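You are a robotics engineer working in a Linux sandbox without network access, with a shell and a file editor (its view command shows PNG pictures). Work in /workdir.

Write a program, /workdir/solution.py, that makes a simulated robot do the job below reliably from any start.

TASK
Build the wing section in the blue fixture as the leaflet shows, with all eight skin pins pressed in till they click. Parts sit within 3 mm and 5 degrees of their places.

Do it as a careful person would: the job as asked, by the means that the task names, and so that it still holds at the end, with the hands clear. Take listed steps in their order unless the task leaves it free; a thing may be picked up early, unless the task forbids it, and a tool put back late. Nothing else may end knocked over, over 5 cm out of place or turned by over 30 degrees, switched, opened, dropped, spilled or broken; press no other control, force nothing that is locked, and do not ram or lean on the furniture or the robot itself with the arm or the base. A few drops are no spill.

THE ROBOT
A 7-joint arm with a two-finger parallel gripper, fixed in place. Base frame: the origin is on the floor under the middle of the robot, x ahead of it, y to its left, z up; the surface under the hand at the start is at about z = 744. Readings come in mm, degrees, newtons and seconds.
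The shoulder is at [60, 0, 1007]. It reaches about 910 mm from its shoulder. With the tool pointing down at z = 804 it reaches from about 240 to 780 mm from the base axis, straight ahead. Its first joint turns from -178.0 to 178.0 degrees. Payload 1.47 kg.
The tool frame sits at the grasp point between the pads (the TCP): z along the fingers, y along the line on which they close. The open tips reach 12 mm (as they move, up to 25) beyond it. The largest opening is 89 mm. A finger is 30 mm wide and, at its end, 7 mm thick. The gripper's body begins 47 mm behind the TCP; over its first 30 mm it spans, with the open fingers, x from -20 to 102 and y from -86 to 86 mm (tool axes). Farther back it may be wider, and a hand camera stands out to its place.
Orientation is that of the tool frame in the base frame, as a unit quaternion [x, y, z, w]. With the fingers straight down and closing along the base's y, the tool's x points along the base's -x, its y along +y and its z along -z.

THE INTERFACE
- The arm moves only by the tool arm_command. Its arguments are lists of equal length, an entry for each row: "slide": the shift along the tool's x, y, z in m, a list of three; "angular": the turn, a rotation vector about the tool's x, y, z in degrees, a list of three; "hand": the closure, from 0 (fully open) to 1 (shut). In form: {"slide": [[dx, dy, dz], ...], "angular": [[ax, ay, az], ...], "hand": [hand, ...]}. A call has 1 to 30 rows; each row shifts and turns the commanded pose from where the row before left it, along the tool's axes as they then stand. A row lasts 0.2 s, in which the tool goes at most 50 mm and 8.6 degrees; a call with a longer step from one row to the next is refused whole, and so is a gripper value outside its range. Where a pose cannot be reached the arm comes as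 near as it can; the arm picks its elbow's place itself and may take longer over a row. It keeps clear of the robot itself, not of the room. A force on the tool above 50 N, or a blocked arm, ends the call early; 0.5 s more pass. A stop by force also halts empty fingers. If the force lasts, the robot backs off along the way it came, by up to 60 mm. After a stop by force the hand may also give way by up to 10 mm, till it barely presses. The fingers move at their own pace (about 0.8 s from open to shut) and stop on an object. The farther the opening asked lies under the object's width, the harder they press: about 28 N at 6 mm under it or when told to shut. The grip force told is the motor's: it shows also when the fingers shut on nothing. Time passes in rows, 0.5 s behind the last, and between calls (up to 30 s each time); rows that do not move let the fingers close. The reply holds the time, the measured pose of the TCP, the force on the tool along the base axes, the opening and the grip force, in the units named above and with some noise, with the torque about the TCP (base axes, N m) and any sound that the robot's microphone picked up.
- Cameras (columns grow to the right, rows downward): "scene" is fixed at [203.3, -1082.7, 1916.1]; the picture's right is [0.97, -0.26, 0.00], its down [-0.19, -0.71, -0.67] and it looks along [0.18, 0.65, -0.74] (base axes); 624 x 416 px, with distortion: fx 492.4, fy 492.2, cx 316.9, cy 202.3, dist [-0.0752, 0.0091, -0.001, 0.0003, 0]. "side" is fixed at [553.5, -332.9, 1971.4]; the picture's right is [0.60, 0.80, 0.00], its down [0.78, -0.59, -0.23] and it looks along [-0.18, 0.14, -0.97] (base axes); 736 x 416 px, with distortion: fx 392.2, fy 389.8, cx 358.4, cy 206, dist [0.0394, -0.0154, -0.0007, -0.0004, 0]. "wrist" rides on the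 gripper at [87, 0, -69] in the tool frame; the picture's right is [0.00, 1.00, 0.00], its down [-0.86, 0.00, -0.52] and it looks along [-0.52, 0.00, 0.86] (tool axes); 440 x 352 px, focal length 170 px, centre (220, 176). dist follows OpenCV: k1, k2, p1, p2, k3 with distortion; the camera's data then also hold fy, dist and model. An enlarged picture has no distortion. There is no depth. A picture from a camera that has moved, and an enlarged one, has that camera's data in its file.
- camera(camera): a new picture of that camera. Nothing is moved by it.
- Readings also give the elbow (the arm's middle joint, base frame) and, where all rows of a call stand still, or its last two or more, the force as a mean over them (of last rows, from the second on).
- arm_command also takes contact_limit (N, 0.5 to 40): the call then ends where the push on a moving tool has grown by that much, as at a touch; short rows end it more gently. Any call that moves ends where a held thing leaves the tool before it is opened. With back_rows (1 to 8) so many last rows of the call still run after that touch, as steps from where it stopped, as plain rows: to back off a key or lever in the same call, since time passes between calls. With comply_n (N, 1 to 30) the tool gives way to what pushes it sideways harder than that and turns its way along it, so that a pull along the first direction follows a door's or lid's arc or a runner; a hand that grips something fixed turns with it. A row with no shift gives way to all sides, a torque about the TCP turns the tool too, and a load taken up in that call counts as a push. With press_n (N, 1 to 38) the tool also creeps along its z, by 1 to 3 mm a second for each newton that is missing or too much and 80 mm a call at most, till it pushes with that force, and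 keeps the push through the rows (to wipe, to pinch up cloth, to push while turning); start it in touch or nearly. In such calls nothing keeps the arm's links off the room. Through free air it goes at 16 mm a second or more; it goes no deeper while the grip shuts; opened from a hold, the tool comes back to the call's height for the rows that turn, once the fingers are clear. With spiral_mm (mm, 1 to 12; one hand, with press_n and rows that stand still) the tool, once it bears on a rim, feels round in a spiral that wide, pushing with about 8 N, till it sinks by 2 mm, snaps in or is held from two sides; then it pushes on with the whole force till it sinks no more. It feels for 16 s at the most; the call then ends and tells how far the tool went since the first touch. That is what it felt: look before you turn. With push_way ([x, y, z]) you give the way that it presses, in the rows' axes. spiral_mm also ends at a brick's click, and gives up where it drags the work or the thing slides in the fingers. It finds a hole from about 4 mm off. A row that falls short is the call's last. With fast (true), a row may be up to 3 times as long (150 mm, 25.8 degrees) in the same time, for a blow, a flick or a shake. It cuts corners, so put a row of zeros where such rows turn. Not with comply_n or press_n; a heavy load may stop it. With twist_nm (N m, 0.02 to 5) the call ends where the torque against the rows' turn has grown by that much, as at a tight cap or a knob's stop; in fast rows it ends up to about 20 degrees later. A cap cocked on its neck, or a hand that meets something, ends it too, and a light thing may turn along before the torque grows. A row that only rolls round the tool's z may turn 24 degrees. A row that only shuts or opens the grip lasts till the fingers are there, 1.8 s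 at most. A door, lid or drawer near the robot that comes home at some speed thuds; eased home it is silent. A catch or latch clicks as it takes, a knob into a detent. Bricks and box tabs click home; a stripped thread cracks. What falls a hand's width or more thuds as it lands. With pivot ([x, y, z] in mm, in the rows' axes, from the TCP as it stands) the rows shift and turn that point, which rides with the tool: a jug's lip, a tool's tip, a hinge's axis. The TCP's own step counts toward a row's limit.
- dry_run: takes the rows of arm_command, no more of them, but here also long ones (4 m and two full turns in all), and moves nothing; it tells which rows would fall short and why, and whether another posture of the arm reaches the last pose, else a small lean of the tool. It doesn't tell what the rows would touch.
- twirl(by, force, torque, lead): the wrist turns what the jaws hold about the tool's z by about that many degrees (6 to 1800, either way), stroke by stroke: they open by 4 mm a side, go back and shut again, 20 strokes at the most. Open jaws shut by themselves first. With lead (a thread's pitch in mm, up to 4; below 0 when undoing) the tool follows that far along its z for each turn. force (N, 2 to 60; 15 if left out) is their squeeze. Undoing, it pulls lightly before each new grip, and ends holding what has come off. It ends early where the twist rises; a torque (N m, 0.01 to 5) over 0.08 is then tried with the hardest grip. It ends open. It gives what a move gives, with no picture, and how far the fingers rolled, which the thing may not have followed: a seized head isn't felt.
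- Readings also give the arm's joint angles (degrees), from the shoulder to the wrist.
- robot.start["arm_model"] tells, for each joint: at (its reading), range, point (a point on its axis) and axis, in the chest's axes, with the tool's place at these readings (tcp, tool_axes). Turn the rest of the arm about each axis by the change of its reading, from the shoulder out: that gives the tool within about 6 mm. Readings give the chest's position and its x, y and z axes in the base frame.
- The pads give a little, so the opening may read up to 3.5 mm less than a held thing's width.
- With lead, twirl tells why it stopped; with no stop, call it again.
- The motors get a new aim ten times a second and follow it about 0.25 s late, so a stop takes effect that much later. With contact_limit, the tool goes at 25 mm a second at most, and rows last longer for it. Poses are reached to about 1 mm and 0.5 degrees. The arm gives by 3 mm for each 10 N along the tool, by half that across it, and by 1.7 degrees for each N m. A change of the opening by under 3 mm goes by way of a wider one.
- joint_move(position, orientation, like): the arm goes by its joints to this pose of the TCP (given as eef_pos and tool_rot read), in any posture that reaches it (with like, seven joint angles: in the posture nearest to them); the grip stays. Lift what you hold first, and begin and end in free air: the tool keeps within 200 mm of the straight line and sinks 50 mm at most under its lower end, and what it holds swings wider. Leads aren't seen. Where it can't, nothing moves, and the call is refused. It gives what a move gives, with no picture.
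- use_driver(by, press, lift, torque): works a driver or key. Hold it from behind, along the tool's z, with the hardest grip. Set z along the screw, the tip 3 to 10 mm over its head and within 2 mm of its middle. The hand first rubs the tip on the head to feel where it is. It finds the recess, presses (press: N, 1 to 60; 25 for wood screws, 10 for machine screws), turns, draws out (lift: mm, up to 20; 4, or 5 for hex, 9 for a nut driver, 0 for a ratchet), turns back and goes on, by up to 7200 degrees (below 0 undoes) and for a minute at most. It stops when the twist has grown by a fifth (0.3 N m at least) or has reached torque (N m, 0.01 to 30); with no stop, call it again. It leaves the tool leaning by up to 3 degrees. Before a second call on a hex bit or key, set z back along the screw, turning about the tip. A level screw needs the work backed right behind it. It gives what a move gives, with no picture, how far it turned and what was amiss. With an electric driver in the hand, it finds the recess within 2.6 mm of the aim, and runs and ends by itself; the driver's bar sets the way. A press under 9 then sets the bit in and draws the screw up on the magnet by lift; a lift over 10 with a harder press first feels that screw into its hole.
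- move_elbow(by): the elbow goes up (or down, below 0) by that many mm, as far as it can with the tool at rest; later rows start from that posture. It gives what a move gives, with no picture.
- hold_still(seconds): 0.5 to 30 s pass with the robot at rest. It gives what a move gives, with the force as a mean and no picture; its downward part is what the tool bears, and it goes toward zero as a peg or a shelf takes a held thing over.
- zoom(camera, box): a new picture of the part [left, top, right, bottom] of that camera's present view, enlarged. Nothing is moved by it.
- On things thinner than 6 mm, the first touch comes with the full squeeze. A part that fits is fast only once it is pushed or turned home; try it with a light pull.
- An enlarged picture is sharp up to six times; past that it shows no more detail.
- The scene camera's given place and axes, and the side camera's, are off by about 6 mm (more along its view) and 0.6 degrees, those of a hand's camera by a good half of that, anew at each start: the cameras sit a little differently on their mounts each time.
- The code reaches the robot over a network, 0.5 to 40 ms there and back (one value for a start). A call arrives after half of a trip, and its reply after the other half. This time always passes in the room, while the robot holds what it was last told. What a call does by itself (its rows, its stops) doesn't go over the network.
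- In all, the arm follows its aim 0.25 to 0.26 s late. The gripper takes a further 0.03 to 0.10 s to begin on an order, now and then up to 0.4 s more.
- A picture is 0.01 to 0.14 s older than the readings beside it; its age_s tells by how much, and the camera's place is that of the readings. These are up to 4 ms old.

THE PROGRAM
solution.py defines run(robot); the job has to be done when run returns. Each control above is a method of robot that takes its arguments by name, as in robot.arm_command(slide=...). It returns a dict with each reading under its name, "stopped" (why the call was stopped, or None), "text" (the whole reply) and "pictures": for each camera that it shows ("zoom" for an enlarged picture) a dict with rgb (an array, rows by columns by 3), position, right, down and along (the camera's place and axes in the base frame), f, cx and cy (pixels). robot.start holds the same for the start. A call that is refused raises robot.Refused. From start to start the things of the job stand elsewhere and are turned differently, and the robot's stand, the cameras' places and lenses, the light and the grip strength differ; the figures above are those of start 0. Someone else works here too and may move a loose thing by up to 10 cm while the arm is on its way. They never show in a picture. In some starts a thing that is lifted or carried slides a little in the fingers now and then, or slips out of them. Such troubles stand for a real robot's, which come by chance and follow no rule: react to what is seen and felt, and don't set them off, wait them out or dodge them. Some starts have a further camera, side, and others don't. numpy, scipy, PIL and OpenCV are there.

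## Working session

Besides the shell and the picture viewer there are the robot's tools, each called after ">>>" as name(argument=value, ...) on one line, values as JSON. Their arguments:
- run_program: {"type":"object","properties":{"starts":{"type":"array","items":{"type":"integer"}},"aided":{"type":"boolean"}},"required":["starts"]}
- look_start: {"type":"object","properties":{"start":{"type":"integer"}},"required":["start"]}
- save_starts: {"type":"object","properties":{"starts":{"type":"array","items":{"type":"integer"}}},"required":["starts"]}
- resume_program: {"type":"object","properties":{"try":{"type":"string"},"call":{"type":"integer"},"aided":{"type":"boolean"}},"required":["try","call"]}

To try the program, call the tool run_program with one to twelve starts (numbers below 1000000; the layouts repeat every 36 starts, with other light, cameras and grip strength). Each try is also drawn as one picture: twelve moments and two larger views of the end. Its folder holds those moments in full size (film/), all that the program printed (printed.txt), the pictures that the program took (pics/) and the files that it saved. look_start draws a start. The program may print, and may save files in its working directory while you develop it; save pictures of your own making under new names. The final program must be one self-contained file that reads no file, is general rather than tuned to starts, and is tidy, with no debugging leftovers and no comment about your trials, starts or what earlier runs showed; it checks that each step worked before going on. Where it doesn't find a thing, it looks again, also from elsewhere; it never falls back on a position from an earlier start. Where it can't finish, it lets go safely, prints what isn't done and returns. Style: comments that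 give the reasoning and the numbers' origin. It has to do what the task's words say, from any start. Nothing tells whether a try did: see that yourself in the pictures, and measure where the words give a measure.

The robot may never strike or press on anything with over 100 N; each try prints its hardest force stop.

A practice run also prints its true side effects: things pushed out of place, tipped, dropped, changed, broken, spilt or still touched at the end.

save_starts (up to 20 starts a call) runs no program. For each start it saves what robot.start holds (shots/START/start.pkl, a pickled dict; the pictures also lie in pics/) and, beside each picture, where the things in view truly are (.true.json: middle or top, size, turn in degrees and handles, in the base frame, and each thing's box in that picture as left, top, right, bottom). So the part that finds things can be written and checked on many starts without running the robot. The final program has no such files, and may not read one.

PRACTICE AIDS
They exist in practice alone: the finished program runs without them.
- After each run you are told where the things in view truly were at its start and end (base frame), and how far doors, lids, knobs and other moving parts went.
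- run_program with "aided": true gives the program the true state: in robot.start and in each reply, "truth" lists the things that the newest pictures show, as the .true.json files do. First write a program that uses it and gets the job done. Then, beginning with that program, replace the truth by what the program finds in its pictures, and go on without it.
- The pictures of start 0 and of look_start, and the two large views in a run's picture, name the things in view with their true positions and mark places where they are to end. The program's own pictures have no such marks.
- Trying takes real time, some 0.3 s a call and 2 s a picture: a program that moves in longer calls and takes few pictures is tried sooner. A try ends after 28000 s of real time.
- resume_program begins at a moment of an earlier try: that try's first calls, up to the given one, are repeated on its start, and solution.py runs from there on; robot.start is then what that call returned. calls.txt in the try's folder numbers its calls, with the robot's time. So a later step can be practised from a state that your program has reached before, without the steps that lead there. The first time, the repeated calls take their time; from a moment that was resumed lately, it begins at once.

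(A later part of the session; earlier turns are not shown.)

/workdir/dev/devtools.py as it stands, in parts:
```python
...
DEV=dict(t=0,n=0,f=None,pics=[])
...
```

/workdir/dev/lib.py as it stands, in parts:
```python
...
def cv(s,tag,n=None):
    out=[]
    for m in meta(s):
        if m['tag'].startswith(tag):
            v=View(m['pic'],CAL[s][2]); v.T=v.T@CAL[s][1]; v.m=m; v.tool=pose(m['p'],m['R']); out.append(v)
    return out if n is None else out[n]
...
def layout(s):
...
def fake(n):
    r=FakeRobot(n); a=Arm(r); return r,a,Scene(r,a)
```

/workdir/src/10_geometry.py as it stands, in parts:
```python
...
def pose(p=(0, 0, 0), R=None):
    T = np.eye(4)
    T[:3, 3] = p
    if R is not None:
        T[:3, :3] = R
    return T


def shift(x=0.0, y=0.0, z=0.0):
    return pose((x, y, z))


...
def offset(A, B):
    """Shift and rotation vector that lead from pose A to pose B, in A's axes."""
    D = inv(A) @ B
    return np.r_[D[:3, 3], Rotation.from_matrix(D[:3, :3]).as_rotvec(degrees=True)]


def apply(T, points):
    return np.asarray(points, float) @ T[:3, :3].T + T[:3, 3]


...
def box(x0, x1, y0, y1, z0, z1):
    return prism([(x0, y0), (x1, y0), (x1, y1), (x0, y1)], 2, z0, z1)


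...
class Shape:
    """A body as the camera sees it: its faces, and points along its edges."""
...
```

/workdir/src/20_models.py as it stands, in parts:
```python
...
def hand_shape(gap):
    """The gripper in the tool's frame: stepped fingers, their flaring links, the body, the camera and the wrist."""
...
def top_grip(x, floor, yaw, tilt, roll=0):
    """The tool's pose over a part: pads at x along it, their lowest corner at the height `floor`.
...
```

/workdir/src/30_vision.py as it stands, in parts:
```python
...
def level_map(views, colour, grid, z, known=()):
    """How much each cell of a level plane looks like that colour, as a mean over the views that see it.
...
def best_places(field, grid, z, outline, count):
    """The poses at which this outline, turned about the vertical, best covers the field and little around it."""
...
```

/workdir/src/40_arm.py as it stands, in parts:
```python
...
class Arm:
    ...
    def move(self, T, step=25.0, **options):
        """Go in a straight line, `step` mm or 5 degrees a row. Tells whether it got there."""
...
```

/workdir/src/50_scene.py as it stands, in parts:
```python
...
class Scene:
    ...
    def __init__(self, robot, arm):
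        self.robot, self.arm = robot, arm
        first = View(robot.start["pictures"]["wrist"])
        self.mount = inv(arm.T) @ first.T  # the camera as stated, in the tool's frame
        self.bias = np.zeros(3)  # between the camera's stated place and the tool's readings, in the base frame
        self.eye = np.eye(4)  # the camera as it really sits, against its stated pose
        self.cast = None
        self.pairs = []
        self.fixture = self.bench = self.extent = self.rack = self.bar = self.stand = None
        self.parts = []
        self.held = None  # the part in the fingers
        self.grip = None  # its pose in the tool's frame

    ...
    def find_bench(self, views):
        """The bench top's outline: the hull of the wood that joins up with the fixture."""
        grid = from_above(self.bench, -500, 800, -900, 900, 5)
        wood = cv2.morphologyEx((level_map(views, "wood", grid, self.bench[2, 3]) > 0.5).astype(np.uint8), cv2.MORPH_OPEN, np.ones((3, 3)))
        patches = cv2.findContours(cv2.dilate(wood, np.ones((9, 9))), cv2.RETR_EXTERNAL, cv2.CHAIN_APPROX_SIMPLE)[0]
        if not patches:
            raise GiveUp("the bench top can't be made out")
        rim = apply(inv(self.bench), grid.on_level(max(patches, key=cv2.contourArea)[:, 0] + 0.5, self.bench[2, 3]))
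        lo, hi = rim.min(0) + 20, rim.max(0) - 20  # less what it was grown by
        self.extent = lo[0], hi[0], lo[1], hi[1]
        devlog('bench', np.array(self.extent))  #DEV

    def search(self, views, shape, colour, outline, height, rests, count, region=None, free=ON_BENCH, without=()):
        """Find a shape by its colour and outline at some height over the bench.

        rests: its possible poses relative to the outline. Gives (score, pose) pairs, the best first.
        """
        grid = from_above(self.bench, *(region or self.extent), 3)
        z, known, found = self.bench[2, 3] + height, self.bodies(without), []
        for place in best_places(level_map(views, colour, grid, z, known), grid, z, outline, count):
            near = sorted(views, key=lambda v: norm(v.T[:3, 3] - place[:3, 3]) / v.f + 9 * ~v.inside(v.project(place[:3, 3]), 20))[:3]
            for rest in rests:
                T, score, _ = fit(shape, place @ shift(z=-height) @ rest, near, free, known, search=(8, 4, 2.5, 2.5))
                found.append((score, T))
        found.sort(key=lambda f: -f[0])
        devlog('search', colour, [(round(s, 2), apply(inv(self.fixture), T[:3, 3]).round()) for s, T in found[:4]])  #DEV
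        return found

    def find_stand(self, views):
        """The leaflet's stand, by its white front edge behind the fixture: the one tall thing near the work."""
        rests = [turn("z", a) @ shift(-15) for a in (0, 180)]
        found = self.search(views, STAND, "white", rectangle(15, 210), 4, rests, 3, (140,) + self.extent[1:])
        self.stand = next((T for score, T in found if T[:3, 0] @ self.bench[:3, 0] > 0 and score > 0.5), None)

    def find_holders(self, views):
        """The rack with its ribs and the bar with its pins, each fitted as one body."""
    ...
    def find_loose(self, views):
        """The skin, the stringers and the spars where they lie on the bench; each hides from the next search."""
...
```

```bash
cd /workdir; cat src/60_job.py; cat dev/devtools.py dev/build.sh
```

```text
# ---------------------------------------------------------------- the job

LOOK_HEIGHT = 110  # from this far over its grip the camera sees a whole part
CARRY = 85  # a carried part's underside goes this high over the fixture's plate: 20 over the dowels
TOUCH = 8  # N; ends a descent that should meet nothing


class Grasp:
    """A way to take a part: the tool's pose in the part's frame, the opening, and which way round it goes in."""

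    def __init__(self, part, grip, opening, seat, cost):
        self.part, self.grip, self.opening, self.seat, self.cost = part, grip, opening, seat, cost


def hand_points(T, gap):
    return apply(T, hand_shape(round(gap)).points)


class Job:
    def __init__(self, robot):
        self.robot = robot
        self.arm = Arm(robot)
        self.scene = Scene(robot, self.arm)

    # ---- getting about

    def travel(self, goal):
        """Go by the joints to a pose in free air, by way of a point further in or higher up if something is in the way."""
        arm, scene = self.arm, self.scene
        q_goal = arm.posture(goal)
        if q_goal is None:
            raise Setback("a pose is out of reach")
        route = [(goal, q_goal)]
        if scene.bench is not None:
            relief, points = scene.relief(), hand_shape(round(arm.gap)).points[::3]
            if scene.held:
                points = np.vstack([points, apply(scene.grip, scene.held.kind.shape.points[::2])])

            def room(legs):
                stops = [arm.joints] + [q for _, q in legs]
                return min(relief.room(apply(arm.forward(a + s * (b - a))[0], points), 12)
                           for a, b in zip(stops, stops[1:]) for s in np.linspace(0, 1, 14)[1:-1])

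            middle, best = arm.forward((arm.joints + q_goal) / 2)[0], room(route)
            for inward, up in ((0, 50), (80, 20), (80, 90), (160, 40), (160, 140), (100, 220), (220, 240)):
                if best > 8:
                    break
                via = pose(-inward * arm.outward(middle[:3, 3]) + (0, 0, up)) @ middle
                if arm.reaches(via):
                    detour = [(via, arm.posture(via)), (goal, q_goal)]
                    if room(detour) > best:
                        route, best = detour, room(detour)
            if len(route) > 1 or best < 8: devlog('route', len(route), best)  #DEV
        for T, q in route:
            arm.swing(T, q)
            if arm.stopped:
                raise Setback("stopped on the way: " + arm.stopped)

    def look(self, target, distance, yaw, pitch):
        """Take the camera to a viewpoint, or to the nearest one further in that the arm reaches."""
        T = self.scene.viewpoint(target, distance, yaw, pitch)
        for inward in range(0, 400, 30):
            at = pose(-inward * self.arm.outward(T[:3, 3])) @ T
            if self.arm.reaches(at):
                return self.travel(at)
        raise Setback("no viewpoint is within reach")

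    # ---- finding things

    def find_fixture(self):
        """The start's pictures give places to look at; failing those, the camera sweeps the space in front of the robot."""
        scene, arm = self.scene, self.arm
        views = [View(picture) for picture in self.robot.start["pictures"].values()]
        places = [T[:3, 3] for T in scene.fixture_guesses(views, (400, 0), 650, 2)]
        places = [p for p in places if 250 < norm(p[:2]) < 850]
        places += [apply(turn("z", a), (480, 0, BENCH_Z)) for a in (0, 45, -45, 90, -90)]
        arm.fingers(0)  # shut fingers hide least
        for place in places:
            self.look(place, 420, heading(arm.outward(place)), 12)
            view = scene.picture()
            scene.fixture = scene.confirm_fixture(view, place)
            if scene.fixture is not None:
                return view
        raise GiveUp("the blue fixture is nowhere to be seen")

    def survey(self):
        """Look the bench over from above the stand's top, then the fixture from close by, and list the parts."""
        scene = self.scene
        views = [self.find_fixture()]
        F, yaw = scene.fixture, heading(scene.fixture[:, 0])
        for y in (420, 200, -200, -420):
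            self.look(apply(F, (110, y, -12)), 440, yaw, 16)
            views += [scene.picture(), scene.picture(apply(F, [(-180, y, 0), (220, y, 0)]))]
        scene.calibrate(views)
        scene.find_bench(views)
        scene.find_stand(views)
        for turned, pitch in ((0, 15), (90, -13), (-90, -13), (0, -13)):
            self.look(apply(scene.fixture, (10, 0, 0)), 290, yaw + turned, pitch)
            views.append(scene.picture(apply(scene.fixture, FIXTURE.corners)))
        if scene.calibrate(views) < 0.7:
            raise GiveUp("the fixture doesn't match its pictures well enough to work on")
        scene.find_holders(views)
        scene.find_loose(views)
        for x, y in ((0, -400), (0, 420), (280, -400), (280, 420), (-60, -200), (-60, 200)):
            if scene.missing():
                self.look(apply(F, (x, y, -12)), 400, yaw, 5 + x / 12)
                views += [scene.picture(), scene.picture(apply(F, [(x - 180, y, 0), (x + 180, y, 0)]))]
                scene.find_holders(views)
                scene.find_loose(views)
        if scene.missing():
            raise GiveUp("not found: " + ", ".join(scene.missing()))

    # ---- taking a part

    def plan(self, parts, seat):
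        """The best way to take one of these parts so that the hand has room both there and at the seat."""
        arm, options = self.arm, []
        at_seat = self.scene.relief()
        for part in parts:
            kind, around = part.kind, self.scene.relief([part])
            for grip, cost in kind.grips:
                T = part.T @ grip
                # (opening to spare, room beside the fingers, cost): the finger's place is good to 1.5 mm.
                for spare, margin, penalty in ((14, 5, 0), (10, 3, 0.5), (7, 2, 1.5), (5, 1, 3.5)):
                    if around.room(hand_points(T, kind.width + spare), margin) > 1.5:
                        cost += penalty + abs(heading((turn("z", -heading(arm.outward(T[:3, 3]))) @ T)[:, 0])) / 200
                        options.append(Grasp(part, grip, kind.width + spare, None, cost))
                        break
        best = None
        for option in sorted(options, key=lambda o: o.cost):
            if best and option.cost >= best.cost:
                break
            kind, T = option.part.kind, option.part.T @ option.grip
            if not (arm.reaches(T) and arm.reaches(shift(z=LOOK_HEIGHT) @ T)):
                continue
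            for same in kind.turns:
                there = seat @ same @ option.grip
                short = max(0, 1.5 - at_seat.room(hand_points(there, kind.width + 8), 2))
                cost = option.cost + (short > 0) + abs(heading((turn("z", -heading(arm.outward(there[:3, 3]))) @ there)[:, 0])) / 200
                if short <= kind.early and (best is None or cost < best.cost) and arm.reaches(there) and arm.reaches(shift(z=70) @ there):
                    best = Grasp(option.part, option.grip, option.opening, seat @ same, cost)
        if best: devlog('plan', best.part.kind.name, apply(inv(self.scene.fixture), best.part.T[:3, 3]), 'grip', best.grip[:3, 3], best.grip[:3, 0], 'open', best.opening, 'cost', best.cost)  #DEV
        return best

    def approach(self, kind, seat):
        """Hover over the part to take and measure it there; it may have been moved since it was last seen."""
        arm, scene = self.arm, self.scene
        for _ in range(4):
            grasp = self.plan([p for p in scene.parts if p.kind is kind and p.seat is None], seat)
            if grasp is None:
                raise GiveUp(f"there is no way to take the next {kind.name}")
            part, before = grasp.part, grasp.part.T
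            self.travel(shift(z=LOOK_HEIGHT) @ part.T @ grasp.grip)
            arm.fingers(grasp.opening)
            view = scene.picture(apply(part.T, 2.5 * kind.shape.points if kind is PIN else kind.shape.points))
            free = (3, 3, 0.3, 1, 1, 0) if kind is PIN else (10, 3, 0.3, 1.5, 0.1, 1) if kind is RIB else ON_BENCH
            part.T, score = scene.refit(part, [view], free)
            devlog('hover', kind.name, offset(before, part.T), score); devtruth(self, part)  #DEV
            if score < 0.6:
                raise GiveUp(f"a {kind.name} is not where it was")
            if norm(offset(before, part.T)[:3]) < 3:
                return grasp
        raise Setback(f"the {kind.name} won't keep still")

    def take(self, grasp):
        arm, scene, part = self.arm, self.scene, grasp.part
        T = part.T @ grasp.grip
        arm.move(shift(z=50) @ T)
        if not arm.move(T, step=10, contact_limit=TOUCH):
            devlog('touch at', offset(T, arm.T), arm.force)  #DEV
            raise Setback("the fingers met something on the way down")
        devlog('down', offset(T, arm.T), arm.force)  #DEV
        arm.fingers(0)
        if abs(arm.gap - part.kind.width) > 3.5:
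            raise Setback(f"the fingers shut to {arm.gap} mm")
        # The pads square the part up and centre it; only its shift and tilt between them stay as they were.
        d = offset(grasp.grip, inv(part.T) @ arm.T) * (1, 0, 1, 0, 1, 0)
        scene.held, scene.grip = part, inv(grasp.grip @ nudge(d))
        devlog('grasped', arm.gap, arm.force)  #DEV
        arm.move(shift(z=self.carry_height(part.kind) - part.T[2, 3]) @ arm.aim)
        self.check_hold()

    def carry_height(self, kind):
        """The height of a carried part's origin. Pins already set stand 40 mm higher than the skin."""
        return self.scene.fixture[2, 3] + CARRY - kind.bottom + (20 if kind is PIN else 0)

    def check_hold(self):
        if self.arm.gap < self.scene.held.kind.width - 3.5:
            raise Setback("the part slipped out of the fingers")

    def measure_hold(self):
        """See how the part sits in the fingers. The pads fix three of its six freedoms."""
        scene, kind = self.scene, self.scene.held.kind
        self.check_hold()
        view = scene.picture(apply(self.arm.T @ scene.grip, kind.shape.points))
        # Seen from the tool, the part can slide along x and z and turn about y; a round one can also turn about itself.
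        shape, free = Shape(placed(kind.shape.pieces, scene.grip), 1.5), (3, 0.3, 3, 0.15, 2, 2 if kind is SKIN else 0.15)
        T, score, _ = fit(shape, view.tool, [view], free, search=(14, 7, 4, 2.5, 2.5, 2.5))
        devlog('hold', offset(view.tool, T), score)  #DEV
        scene.grip = inv(view.tool) @ T @ scene.grip
        devtruth(self, scene.held, view.tool @ scene.grip)  #DEV

    # ---- setting it in

    def insert(self, grasp):
        arm, scene, part = self.arm, self.scene, grasp.part
        kind, seat = part.kind, grasp.seat
        self.measure_hold()
        self.travel(shift(z=self.carry_height(kind) - seat[2, 3]) @ seat @ inv(scene.grip))
        self.measure_hold()
        home = seat @ inv(scene.grip)
        short = max(0, 1.5 - scene.relief().room(hand_points(home, kind.width + 8), 2))
        arm.move(shift(z=kind.lead + 6) @ home, step=12)
        free = arm.force
        devlog('above', offset(shift(z=kind.lead + 6) @ seat, arm.T @ scene.grip), 'short', short)  #DEV
        arm.move(shift(z=short - 4 if short == 0 else short) @ home, step=4, contact_limit=12)
        devlog('in', offset(seat, arm.T @ scene.grip), seat[:3, :3].T @ (arm.force - free), arm.stopped)  #DEV
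        for _ in range(3):
            if offset(seat, arm.T @ scene.grip)[2] < 1 + short:
                break
            arm.move(shift(z=short - 4 if short == 0 else short) @ home, step=2, contact_limit=8)
            devlog('more', offset(seat, arm.T @ scene.grip), seat[:3, :3].T @ (arm.force - free), arm.stopped)  #DEV
            if arm.force[2] - free[2] > 28:
                break
        part.T = arm.T @ scene.grip
        arm.fingers(kind.width + 8)
        scene.held = None
        arm.rise(20, step=8)
        if kind is PIN:
            arm.rise(20)
            arm.fingers(0)
            arm.move(shift(z=36.5 + 6 + 24.3) @ seat @ top_grip(0, 0, 0, 0) @ shift(0, 0, 25), step=10)
            for f in (10, 10, 10, 8):
                arm.rise(-14, step=2, contact_limit=f)
                devlog('press', apply(inv(seat), apply(arm.T, (0, 0, 24.3))), arm.force, arm.stopped)  #DEV
                if "click" in arm.text: break
            arm.rise(15, step=5)
        arm.move(shift(z=LOOK_HEIGHT - 20) @ home)
        view = scene.picture(apply(seat, 2.5 * kind.shape.points if kind is PIN else kind.shape.points))
        part.T, score = scene.refit(part, [view], (3, 3, 3, 2, 2, 0 if kind is PIN else 2), search=(4, 2.5, 2.5))
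        devlog('seated', kind.name, offset(seat, part.T), score); devtruth(self, part)  #DEV
        part.seat = seat

    def build(self):
        self.survey()
        for kind in STEPS:
            for seat in kind.seats:
                grasp = self.approach(kind, self.scene.fixture @ seat)
                self.take(grasp)
                self.insert(grasp)


def run(robot):
    job = Job(robot)
    try:
        job.build()
    except (GiveUp, Setback) as why:
        print("Not finished:", why)
    job.arm.rise(60)
# ---- dev only
import pickle,re
np.set_printoptions(suppress=True,linewidth=220,precision=2)
DEV=dict(t=0,n=0,f=None,pics=[])
def devlog(*a):
    s=re.sub(r'[ ()\[\]]+|\.(?=[,\]])',' ',' '.join(('%.2f'%x if isinstance(x,float) else str(x)) for x in a).replace('np.float64','').replace('array','')).replace(' ,',',')
    if DEV.get('echo'): print(s); return
    if DEV['f'] is None: DEV['f']=open('log.txt','w')
    DEV['f'].write('%.1f %s\n'%(DEV['t'],s)); DEV['f'].flush()
def devnote(arm,r):
    DEV['t']=r['time_s']; DEV['truth']=r.get('truth')
    skip=('time_s','eef_pos','tool_rot','contact_force','wrist_torque','finger_gap','gripper_force','joint angles','elbow','chest position','chest axes',"joints allow a turn about the tool's z of",'mean force','stops so far')
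    ex=[l for l in r['text'].split('\n') if l.split(':')[0] not in skip and 'as much as was asked' not in l]
    if ex: devlog('   TEXT',ex)
def devpic(scene,view,shot):
    DEV['n']+=1
    if scene.fixture is not None:
        pickle.dump(dict(t=DEV['t'],shot={k:v for k,v in shot.items() if k!='rgb'},T=view.T,tool=view.tool,gap=scene.arm.gap,cast=view.cast,fixture=scene.fixture,rack=scene.rack,bar=scene.bar,stand=scene.stand,
          parts=[(p.kind.name,p.T,p.seat is not None,p is scene.held) for p in scene.parts],grip=scene.grip,mount=scene.mount,eye=scene.eye,bias=scene.bias,n=DEV['n']),open('views.pkl','ab'))
def devtruth(job,part,T=None):
    T=part.T if T is None else T
    L=[t for t in DEV.get('truth') or [] if t['name'].split()[-1].replace('panel','skin')==part.kind.name]
    if L:
        c=apply(T,{'rib':(11.3,0,25),'spar':(0,0,18),'stringer':(0,0,0),'skin':(0,0,14.5),'pin':(0,0,11.4)}[part.kind.name])
        t=min(L,key=lambda t:norm(t['centre']-c)); devlog('      truth-est',T[:3,:3].T@(t['centre']-c),t['yaw'],t['tilt'])
#!/bin/bash
cd /workdir
if [ "$1" = final ]; then for f in src/*.py; do cat $f; echo; echo; done | grep -v '#DEV' | python3 -c "
import sys,re; s=sys.stdin.read(); sys.stdout.write(re.sub(r'\n{4,}','\n\n\n',s).rstrip()+'\n')" > solution.py
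else for f in src/*.py dev/devtools.py $1; do cat $f; echo; echo; done > solution.py; fi
python3 -c "import time;t=time.time();import solution;print('ok',round(time.time()-t,1))"; wc -l solution.py
```

```bash
cd /workdir; cat dev/lib.py; cat dev/t1.py; cat dev/sheet.py; ls shots shots/0 shots/0/pics; cat shots/0/pics/000_scene.true.json | head -c 3000
```

```text
import glob,pickle,time,sys
for f in sorted(glob.glob("/workdir/src/*.py"))+["/workdir/dev/devtools.py"]: exec(compile(open(f).read(),f,"exec"))
DEV["echo"]=True
from PIL import Image
np.set_printoptions(suppress=True,linewidth=200,precision=2)
def meta(s): return pickle.load(open(f'/workdir/runs/009_start{s}/meta.pkl','rb'))
def draw(v,bodies,z=2,others=(),box=None):
    im=cv2.resize(v.rgb.clip(0,255).astype(np.uint8),None,fx=z,fy=z,interpolation=cv2.INTER_CUBIC)
    hid=cv2.dilate(v.render(list(others)+v.hand)[0],np.ones((3,3)))
    for sh,T in bodies:
        k,n,found,w=v.edges(sh,T,hid,2.5); uv=v.project(apply(T,sh.points[k])); e=np.sum((found-uv)*n,1)
        for p,ee,ww in zip(uv,e,w):
            c=(0,255,0) if abs(ee)<0.8 and ww>0.2 else (255,0,255) if ww>0.2 else (255,255,0)
            cv2.circle(im,(int((p[0]*z-.5)*16),int((p[1]*z-.5)*16)),12,c,-1,cv2.LINE_AA,4)
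    return im if box is None else im[box[1]*z:box[3]*z,box[0]*z:box[2]*z]
def show(ims,cols=2,f='/workdir/pics/s1.png'):
    h=max(i.shape[0] for i in ims); w=max(i.shape[1] for i in ims); A=np.zeros((h*((len(ims)+cols-1)//cols),w*cols,3),np.uint8)
    for k,i in enumerate(ims): A[k//cols*h:k//cols*h+i.shape[0],k%cols*w:k%cols*w+i.shape[1]]=i
    Image.fromarray(A).save(f)
def W0(M):
    ribs=[t for m in M[:6] for t in m['truth'] if t['name']=='wing rib']; yaw=ribs[0]['yaw']+90
    c=np.unique([t['centre'] for t in ribs],axis=0).mean(0)
    T=pose(c)@turn('z',yaw)@shift(-1,-265.5,0); T[2,3]=752; return T
import json
X0=nudge(np.array([-0.28,-0.55,-4.63,-0.058,0.026,-0.171]))
def load(f,E=X0):
    if not f.endswith('png'): f=glob.glob(f'/workdir/runs/{f[:3]}_start0/pics/{f[4:]}_*.png')[0]
    c=json.load(open(f[:-4]+'.json')); c['rgb']=np.array(Image.open(f).convert('RGB')); v=View(c); v.T=v.T@E; return v
def fitdims(make,par,sets,free,eye,search=(2.5,)*6,sig=2.0,others=()):
    # sets: list of [T, views]
    names=list(par); x0=np.array([par[n] for n in names],float); x=x0.copy(); n=len(x); moved=np.zeros((len(sets),12))
    pr=1/np.maximum(np.r_[free,eye],1e-4)**2; Es=[np.eye(4) for _ in sets]
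    for reach in search:
        sh=make(**dict(zip(names,x))); D=[]
        for i in range(n):
            for eps in (1e-4,-1e-4):
                y=x.copy(); y[i]+=eps; P=make(**dict(zip(names,y))).points
                if P.shape==sh.points.shape: break
            D.append((P-sh.points)/eps)
        D=np.array(D); N=n+12*len(sets); H=np.zeros((N,N)); b=np.zeros(N); es=[]
        for si,(T,V) in enumerate(sets):
            for v in V:
                hid=cv2.dilate(v.render(list(others)+v.hand)[0],np.ones((3,3)))
                k,normal,found,weight=v.edges(sh,T,hid,reach); C=inv(v.T)@T; Q=apply(C,sh.points[k])
                if not len(k): continue
                g=v.f/Q[:,2:]*np.c_[normal,-np.sum(normal*Q[:,:2],1)/Q[:,2]]; h=g@C[:3,:3]
                J=np.zeros((len(k),N)); J[:,:n]=np.einsum('nkd,kd->kn',D[:,k],h)
                J[:,n+12*si:n+12*si+12]=np.c_[h,np.radians(np.cross(sh.points[k],h)),-g,-np.radians(np.cross(Q,g))]
                e=np.sum(normal*(found-v.pixels(Q)),1); w=weight/(1+(e/(reach/2.5))**2)**2/0.3**2; es.append(e[weight>0.2])
                H+=J.T@(w[:,None]*J); b+=J.T@(w*e)
        P=np.r_[np.full(n,1/sig**2),np.tile(pr,len(sets))]; H+=np.diag(P); b-=P*np.r_[x-x0,moved.ravel()]
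        d=np.linalg.solve(H,b); x+=d[:n]; dd=d[n:].reshape(-1,12); moved+=dd
        for si,S in enumerate(sets):
            S[0]=S[0]@nudge(dd[si,:6]); Es[si]=Es[si]@nudge(dd[si,6:])
            for v in S[1]: v.T=v.T@nudge(dd[si,6:])
    e=np.concatenate(es); sd=np.sqrt(np.diag(np.linalg.inv(H)))[:n]
    print({k:(round(a,2),round(s,2)) for k,a,s in zip(names,x.tolist(),sd.tolist())},'med',np.median(abs(e)).round(3),'in',np.mean(abs(e)<0.8).round(2))
    return dict(zip(names,x)),sh,Es
try: CAL=pickle.load(open('/workdir/dev/cal.pkl','rb'))
except Exception: CAL={}
def cv(s,tag,n=None):
    out=[]
    for m in meta(s):
        if m['tag'].startswith(tag):
            v=View(m['pic'],CAL[s][2]); v.T=v.T@CAL[s][1]; v.m=m; v.tool=pose(m['p'],m['R']); out.append(v)
    return out if n is None else out[n]
def l0(n): 
    v=load(n,CAL[0][1]); v.cast=CAL[0][2]; return v
def layout(s):
    th=[]
    for c in ('scene','side','wrist'):
        try: th+=json.load(open(f'/workdir/shots/{s}/pics/000_{c}.true.json'))['things']
        except Exception: pass
    U={(t['name'],)+tuple(t['centre']):t for t in th}; th=list(U.values())
    ribs=[t for t in th if t['name']=='wing rib']; yaw=ribs[0]['yaw']+90
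    T=pose(np.mean([t['centre'] for t in ribs],0))@turn('z',yaw)@shift(-1,-265.5,0); T[2,3]=752
    return T,yaw,th
def ortho(v,T,xr,yr,z=0,s=1.,grid=50):
    x=np.arange(xr[1],xr[0],-1/s); y=np.arange(yr[1],yr[0],-1/s)
    P=np.stack(np.broadcast_arrays(x[:,None],y[None],z),-1); uv=v.project(apply(T,P)); im=(sample(v.rgb,uv)*v.inside(uv)[...,None]).astype(np.uint8)
    if grid:
        for a in np.arange(np.ceil(xr[0]/grid)*grid,xr[1],grid): r=int((xr[1]-a)*s); im[r:r+1,::3]=(255,0,255); cv2.putText(im,'%d'%a,(1,r),0,.35,(255,255,0))
        for a in np.arange(np.ceil(yr[0]/grid)*grid,yr[1],grid): r=int((yr[1]-a)*s); im[::3,r:r+1]=(255,0,255); cv2.putText(im,'%d'%a,(r,10),0,.35,(255,255,0))
    return im
class FakeRobot:
    def __init__(s,n): s.start=pickle.load(open(f'/workdir/shots/{n}/start.pkl','rb'))
def fake(n):
    r=FakeRobot(n); a=Arm(r); return r,a,Scene(r,a)
exec(open('dev/lib.py').read())
for s in (4,7,8):
    r,a,sc=fake(s); sc.fixture=CAL[s][0]; sc.bench=sc.fixture@shift(z=-12); V=cv(s,'survey')+cv(s,'calib'); t=time.time()
    for v in V: v.hand=[(hand_shape(89),v.tool)]
    sc.find_bench(V); sc.find_stand(V); sc.find_holders(V); sc.find_loose(V); print(s,len(sc.parts),sc.stand is not None and offset(sc.bench,sc.stand),time.time()-t)
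import sys,glob
from PIL import Image, ImageDraw
out=sys.argv[1]; cols=int(sys.argv[2]); sc=float(sys.argv[3]); fs=sys.argv[4:]
ims=[Image.open(f).convert('RGB') for f in fs]
w=int(max(i.width for i in ims)*sc); h=int(max(i.height for i in ims)*sc)
W=Image.new('RGB',(cols*w,((len(ims)+cols-1)//cols)*h))
for k,(f,im) in enumerate(zip(fs,ims)):
    im=im.resize((int(im.width*sc),int(im.height*sc)),Image.LANCZOS); ImageDraw.Draw(im).text((3,3),'/'.join(f.split('/')[-3::2]),fill=(255,0,255))
    W.paste(im,((k%cols)*w,(k//cols)*h))
W.save(out)
shots:
0
1
10
11
12
13
14
15
16
17
18
19
2
3
4
5
6
7
8
9

shots/0:
pics
start.pkl

shots/0/pics:
000_scene.json
000_scene.png
000_scene.true.json
000_side.json
000_side.png
000_side.true.json
000_wrist.json
000_wrist.png
000_wrist.true.json
{"time_s": 0.0, "things": [{"name": "wing rib", "centre": [402.0, 238.0, 773.0], "size": [6.0, 231.0, 50.0], "yaw": -90.0, "tilt": 0, "foot_top_z": [748.0, 798.0], "box": [241, 138, 306, 156]}, {"name": "wing rib", "centre": [402.0, 204.0, 773.0], "size": [6.0, 231.0, 50.0], "yaw": -90.0, "tilt": 0, "foot_top_z": [748.0, 798.0], "box": [243, 144, 308, 163]}, {"name": "wing rib", "centre": [402.0, 170.0, 773.0], "size": [6.0, 231.0, 50.0], "yaw": -90.0, "tilt": 0, "foot_top_z": [748.0, 798.0], "box": [245, 150, 311, 169]}, {"name": "wing rib", "centre": [402.0, 136.0, 773.0], "size": [6.0, 231.0, 50.0], "yaw": -90.0, "tilt": 0, "foot_top_z": [748.0, 798.0], "box": [246, 156, 313, 176]}, {"name": "wing rib", "centre": [402.0, 102.0, 773.0], "size": [6.0, 231.0, 50.0], "yaw": -90.0, "tilt": 0, "foot_top_z": [748.0, 798.0], "box": [248, 163, 315, 183]}, {"name": "wing spar", "centre": [416.0, -267.0, 758.0], "size": [244.0, 14.0, 36.0], "yaw": -4.0, "tilt": 0, "foot_top_z": [740.0, 776.0], "box": [272,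 248, 356, 272]}, {"name": "stringer", "centre": [349.0, 287.0, 746.0], "size": [244.0, 12.0, 12.0], "yaw": 4.0, "tilt": 0, "foot_top_z": [740.0, 752.0], "box": [223, 137, 289, 155]}, {"name": "wing spar", "centre": [413.0, -314.0, 758.0], "size": [244.0, 14.0, 36.0], "yaw": 0.0, "tilt": 0, "foot_top_z": [740.0, 776.0], "box": [274, 258, 360, 288]}, {"name": "stringer", "centre": [516.0, 391.0, 746.0], "size": [244.0, 12.0, 12.0], "yaw": 27.0, "tilt": 0, "foot_top_z": [740.0, 752.0], "box": [269, 108, 320, 137]}, {"name": "skin panel", "centre": [615.0, -452.0, 754.0], "size": [296.0, 138.0, 29.0], "yaw": 1.0, "tilt": 0, "foot_top_z": [740.0, 769.0], "box": [350, 270, 454, 334]}, {"name": "skin pin", "centre": [274.0, -552.0, 771.0], "size": [12.0, 12.0, 51.0], "yaw": 0.0, "tilt": 0, "foot_top_z": [746.0, 797.0], "box": [286, 354, 291, 364]}, {"name": "skin pin", "centre": [310.0, -552.0, 771.0], "size": [12.0, 12.0, 51.0], "yaw": 0.0, "tilt": 0, "foot_top_z": [746.0, 797.0], "box": [300, 349, 305, 360]}, {"name": "skin pin", "centre": [346.0, -552.0, 771.0], "size": [12.0, 12.0, 51.0], "yaw": 0.0, "tilt": 0, "foot_top_z": [746.0, 797.0], "box": [314, 346, 320, 357]}, {"name": "skin pin", "centre": [382.0, -552.0, 771.0], "size": [12.0, 12.0, 51.0], "yaw": 0.0, "tilt": 0, "foot_top_z": [746.0, 797.0], "box": [328, 342, 333, 353]}, {"name": "skin pin", "centre": [418.0, -552.0, 771.0], "size": [12.0, 12.0, 51.0], "yaw": 0.0, "tilt": 0, "foot_top_z": [746.0, 797.0], "box": [342, 339, 347, 349]}, {"name": "skin pin", "centre": [454.0, -552.0, 771.0], "size": [12.0, 12.0, 51.0], "yaw": 0.0, "tilt": 0, "foot_top_z": [746.0, 797.0], "box": [356, 336, 361, 346]}]}
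```

View /workdir/start0/pics/000_scene.png

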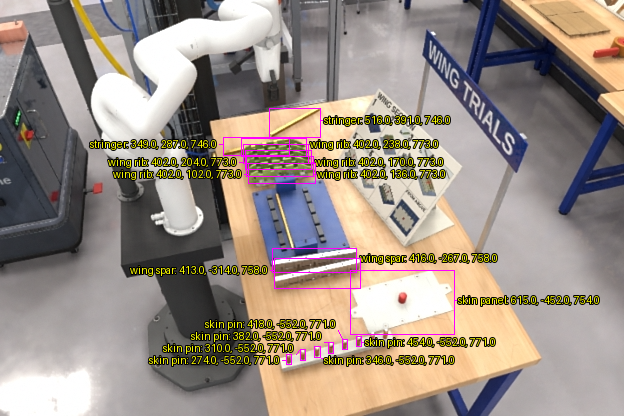

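```bash
cd /workdir; ls -t pics | head -50; ls runs/002_start0/pics runs/003_start0/pics | head -70
```

```text
s1.png
a.png
b.png
wrists.png
scenes.png
runs/002_start0/pics:
000_scene.json
000_scene.png
000_side.json
000_side.png
000_wrist.json
000_wrist.png
001_zoom.json
001_zoom.png
002_zoom.json
002_zoom.png
003_zoom.json
003_zoom.png
004_zoom.json
004_zoom.png
005_zoom.json
005_zoom.png
006_zoom.json
006_zoom.png

runs/003_start0/pics:
000_scene.json
000_scene.png
000_side.json
000_side.png
000_wrist.json
000_wrist.png
002_wrist.json
002_wrist.png
004_wrist.json
004_wrist.png
006_wrist.json
006_wrist.png
007_zoom.json
007_zoom.png
008_zoom.json
008_zoom.png
009_zoom.json
009_zoom.png
010_zoom.json
010_zoom.png
```

```bash
cd /workdir; time python3 dev/t1.py
```

```text
bench -202.5 272.5 -612.5 587.5 
search white 0.74, 237, -29, -12 , 0.61, 234, 193, -12 , 0.0, 268, -29, -12 , 0.0, 244, -251, -12  
search green 0.75, -10, 265, -12 , 0.6, 9, 265, -12 , 0.49, -10, 231, -12 , 0.36, -10, 197, -12  
search white 0.76, 0, -457, -12 , 0.26, -201, -365, -12 , 0.19, 12, -179, -12 , 0.14, -183, -216, -12  
search white 0.94, -29, -351, -12 , 0.31, 20, -273, -12 , 0.31, -71, -277, -12  
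search gold 0.9, -40, 403, -6 , 0.81, -23, 477, -6 , 0.39, 94, 372, -6 , 0.38, -154, 463, -6  
search grey 0.66, 28, -176, -12 , 0.61, 139, 591, -12 , 0.6, 128, -620, -12 , 0.54, -42, -231, -12  
4 18 [236.64 -29.49  -0.    -0.    -0.     3.66] 9.878635168075562
bench -202.5 292.5 -612.5 587.5 
search white 0.72, 204, 32, -12 , 0.43, 237, -216, -12 , 0.2, 239, 38, -12 , 0.18, 254, -212, -12  
search green 0.74, -10, 265, -12 , 0.58, 9, 265, -12 , 0.49, -10, 231, -12 , 0.37, -10, 197, -12  
search white 0.74, -0, -457, -12 , 0.45, -59, -627, -12 , 0.38, -207, -359, -12 , 0.31, -207, -191, -12  
search white 0.97, 131, -332, -12 , 0.34, -3, -294, -12 , 0.28, -37, -200, -12  
search gold 0.88, -6, 412, -6 , 0.75, -43, 489, -6 , 0.4, -144, 411, -6 , 0.34, -166, 470, -6  
search grey 0.81, -28, -182, -12 , 0.63, 183, 591, -12 , 0.61, 46, 591, -12 , 0.6, 137, -621, -12  
7 18 [203.61  32.33   0.03  -0.03  -0.     8.68] 9.78968071937561
bench -202.5 322.5 -612.5 587.5 
search white 0.78, 245, 50, -12 , 0.71, 277, -168, -12 , 0.59, 248, 161, -12 , 0.0, 272, 54, -12  
search green 0.8, -10, 265, -12 , 0.62, 9, 265, -12 , 0.53, -10, 231, -12 , 0.4, -10, 197, -12  
search white 0.77, -0, -456, -12 , 0.29, 53, -185, -12 , 0.16, -193, -372, -12 , 0.13, -174, -218, -12  
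search white 0.93, -11, -307, -12 , 0.4, -147, -275, -12 , 0.35, -0, -227, -12  
search gold 0.91, 154, 378, -6 , 0.84, -10, 490, -6 , 0.41, -140, 461, -6 , 0.37, 111, 517, -6  
search grey 0.81, 44, -180, -12 , 0.65, -206, 396, -12 , 0.61, 139, 590, -12 , 0.6, -18, 590, -12  
8 18 [244.57  49.72   0.    -0.     0.     8.8 ] 8.83027172088623
real	0m30.311s
user	0m29.593s
sys	0m0.375s
```

```bash
cd /workdir; python3 dev/sheet.py pics/a.png 3 0.9 runs/003_start0/pics/00[7-9]_zoom.png runs/003_start0/pics/010_zoom.png runs/002_start0/pics/00[1-2]_zoom.png
```

```text
(no output)
```

View /workdir/pics/a.png

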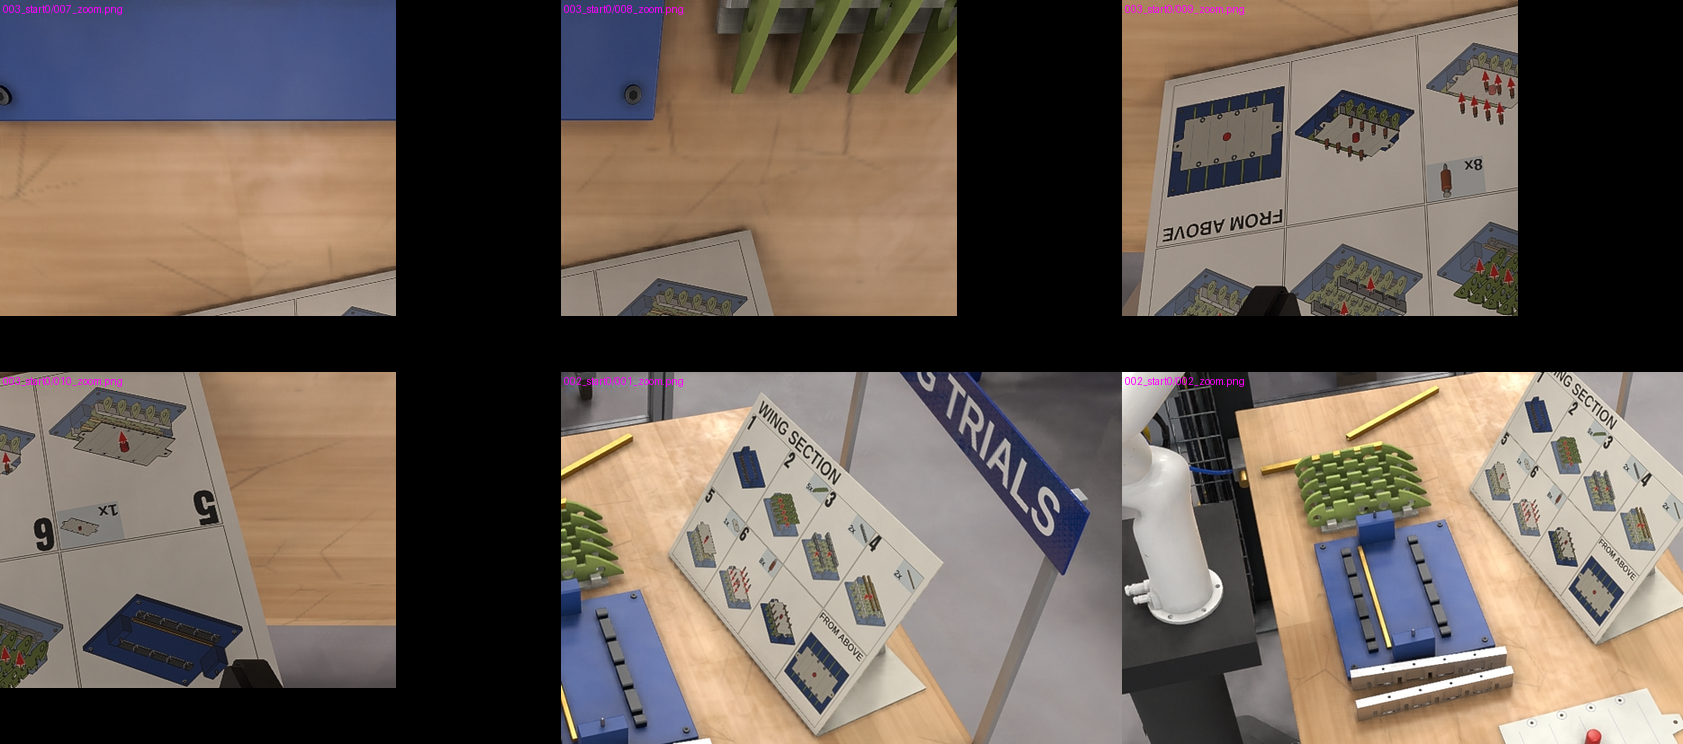

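```bash
cd /workdir; python3 - <<'E'
import re
p='src/50_scene.py'; s=open(p).read()
s=s.replace('''        self.extent = lo[0], hi[0], lo[1], hi[1]
''','''        self.extent = x0, x1, y0, y1 = lo[0], hi[0], lo[1], hi[1]
        # The grey floor would pass for aluminium, so all that lies beyond the bench's edges is blanked out.
        far = 2000
        self.beyond = Shape([(None, box(*sides, -1, 0)) for sides in ((-far, x0 + 8, -far, far), (x1 - 8, far, -far, far),
                                                                      (-far, far, -far, y0 + 8), (-far, far, y1 - 8, far))])
''')
s=s.replace("self.fixture = self.bench = self.extent = self.rack","self.fixture = self.bench = self.extent = self.beyond = self.rack")
s=s.replace('''        for place in best_places(level_map(views, colour, grid, z, known), grid, z, outline, count):''','''        field = level_map(views, colour, grid, z, known + [(self.beyond, self.bench)])
        for place in best_places(field, grid, z, outline, count):''')
open(p,'w').write(s)
E
cat > dev/t1.py <<'E'
exec(open('dev/lib.py').read())
for s in (1,2,4,7,8,13):
    r,a,sc=fake(s); sc.fixture=CAL[s][0]; sc.bench=sc.fixture@shift(z=-12); V=cv(s,'survey')+cv(s,'calib'); t=time.time()
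    for v in V: v.hand=[(hand_shape(89),v.tool)]
    DEV['echo']=False; DEV['f']=open('/dev/null','w')
    sc.find_bench(V); sc.find_stand(V); sc.find_holders(V); DEV['echo']=True; sc.find_loose(V); print(s,len(sc.parts),sc.stand is not None and offset(sc.bench,sc.stand),time.time()-t)
    T,yaw,th=layout(s); print([(apply(inv(T),t['centre']).round(),t['yaw']-yaw) for t in th if t['name']=='wing spar'])
E
python3 dev/t1.py | grep -v -e gold -e white
```

```text
search grey 0.83, -137, -120, -12 , 0.81, 54, -174, -12 , 0.47, -78, -191, -12 , 0.43, -126, -254, -12  
1 18 [165.4  126.56   0.05  -0.01  -0.    -1.88] 10.326645374298096
[(array([  53., -174.,    6.]), 7.0), (array([-139., -119.,    6.]), -85.0)]
search grey 0.81, 240, 126, -12 , 0.76, -54, -174, -12 , 0.6, -16, -225, -12 , 0.33, 226, 127, -12  
2 18 [ 256.12 -192.6     0.      0.      0.      4.01] 9.199836492538452
[(array([ -55., -174.,    6.]), -4.0), (array([ -17., -224.,    6.]), 2.0)]
search grey 0.66, 28, -176, -12 , 0.54, -42, -231, -12 , 0.44, 238, -124, -12 , 0.4, 160, -182, -12  
4 17 [222.27 195.4   -0.    -0.    -0.     3.65] 8.412475824356079
[(array([  27., -175.,    6.]), -3.0), (array([ -43., -230.,    6.]), -7.0)]
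search grey 0.81, -28, -182, -12 , 0.67, 3, -232, -12 , 0.35, 134, -232, -12 , 0.27, -60, -260, -12  
7 18 [203.61  32.33   0.03  -0.03  -0.     8.68] 10.34818696975708
[(array([ -29., -182.,    6.]), 7.0), (array([   2., -232.,    6.]), 0.0)]
search grey 0.81, 44, -180, -12 , 0.57, 179, -189, -12 , 0.46, -88, -171, -12 , 0.24, 87, -159, -12  
8 17 [244.57  49.72   0.    -0.     0.     8.8 ] 11.625765562057495
[(array([  43., -180.,    6.]), -4.0), (array([ 318., -422.,    6.]), -88.0)]
search grey 0.72, 60, -179, -12 , 0.7, -0, -234, -12 , 0.5, 190, -151, -12 , 0.4, 131, -234, -12  
13 18 [249.42  59.85   0.    -0.     0.     0.21] 10.216799020767212
[(array([  59., -178.,    6.]), 12.0), (array([  -1., -234.,    6.]), 0.0)]
```

```bash
cd /workdir; python3 - <<'E'
p='src/60_job.py'; s=open(p).read()
s=s.replace('''            arm.move(shift(z=36.5 + 6 + 24.3) @ seat @ top_grip(0, 0, 0, 0) @ shift(0, 0, 25), step=10)
''','''            arm.move(pose(apply(seat, (0, 0, 36.5 + 6)), arm.aim[:3, :3]) @ shift(0, 0, -24.3), step=10)
''')
s=s.replace('''                scene.find_holders(views)
                scene.find_loose(views)
        if''','''                scene.find_bench(views)
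                scene.find_holders(views)
                scene.find_loose(views)
        if''')
open(p,'w').write(s)
E
dev/build.sh
```

```text
ok 1.4
1112 solution.py
```

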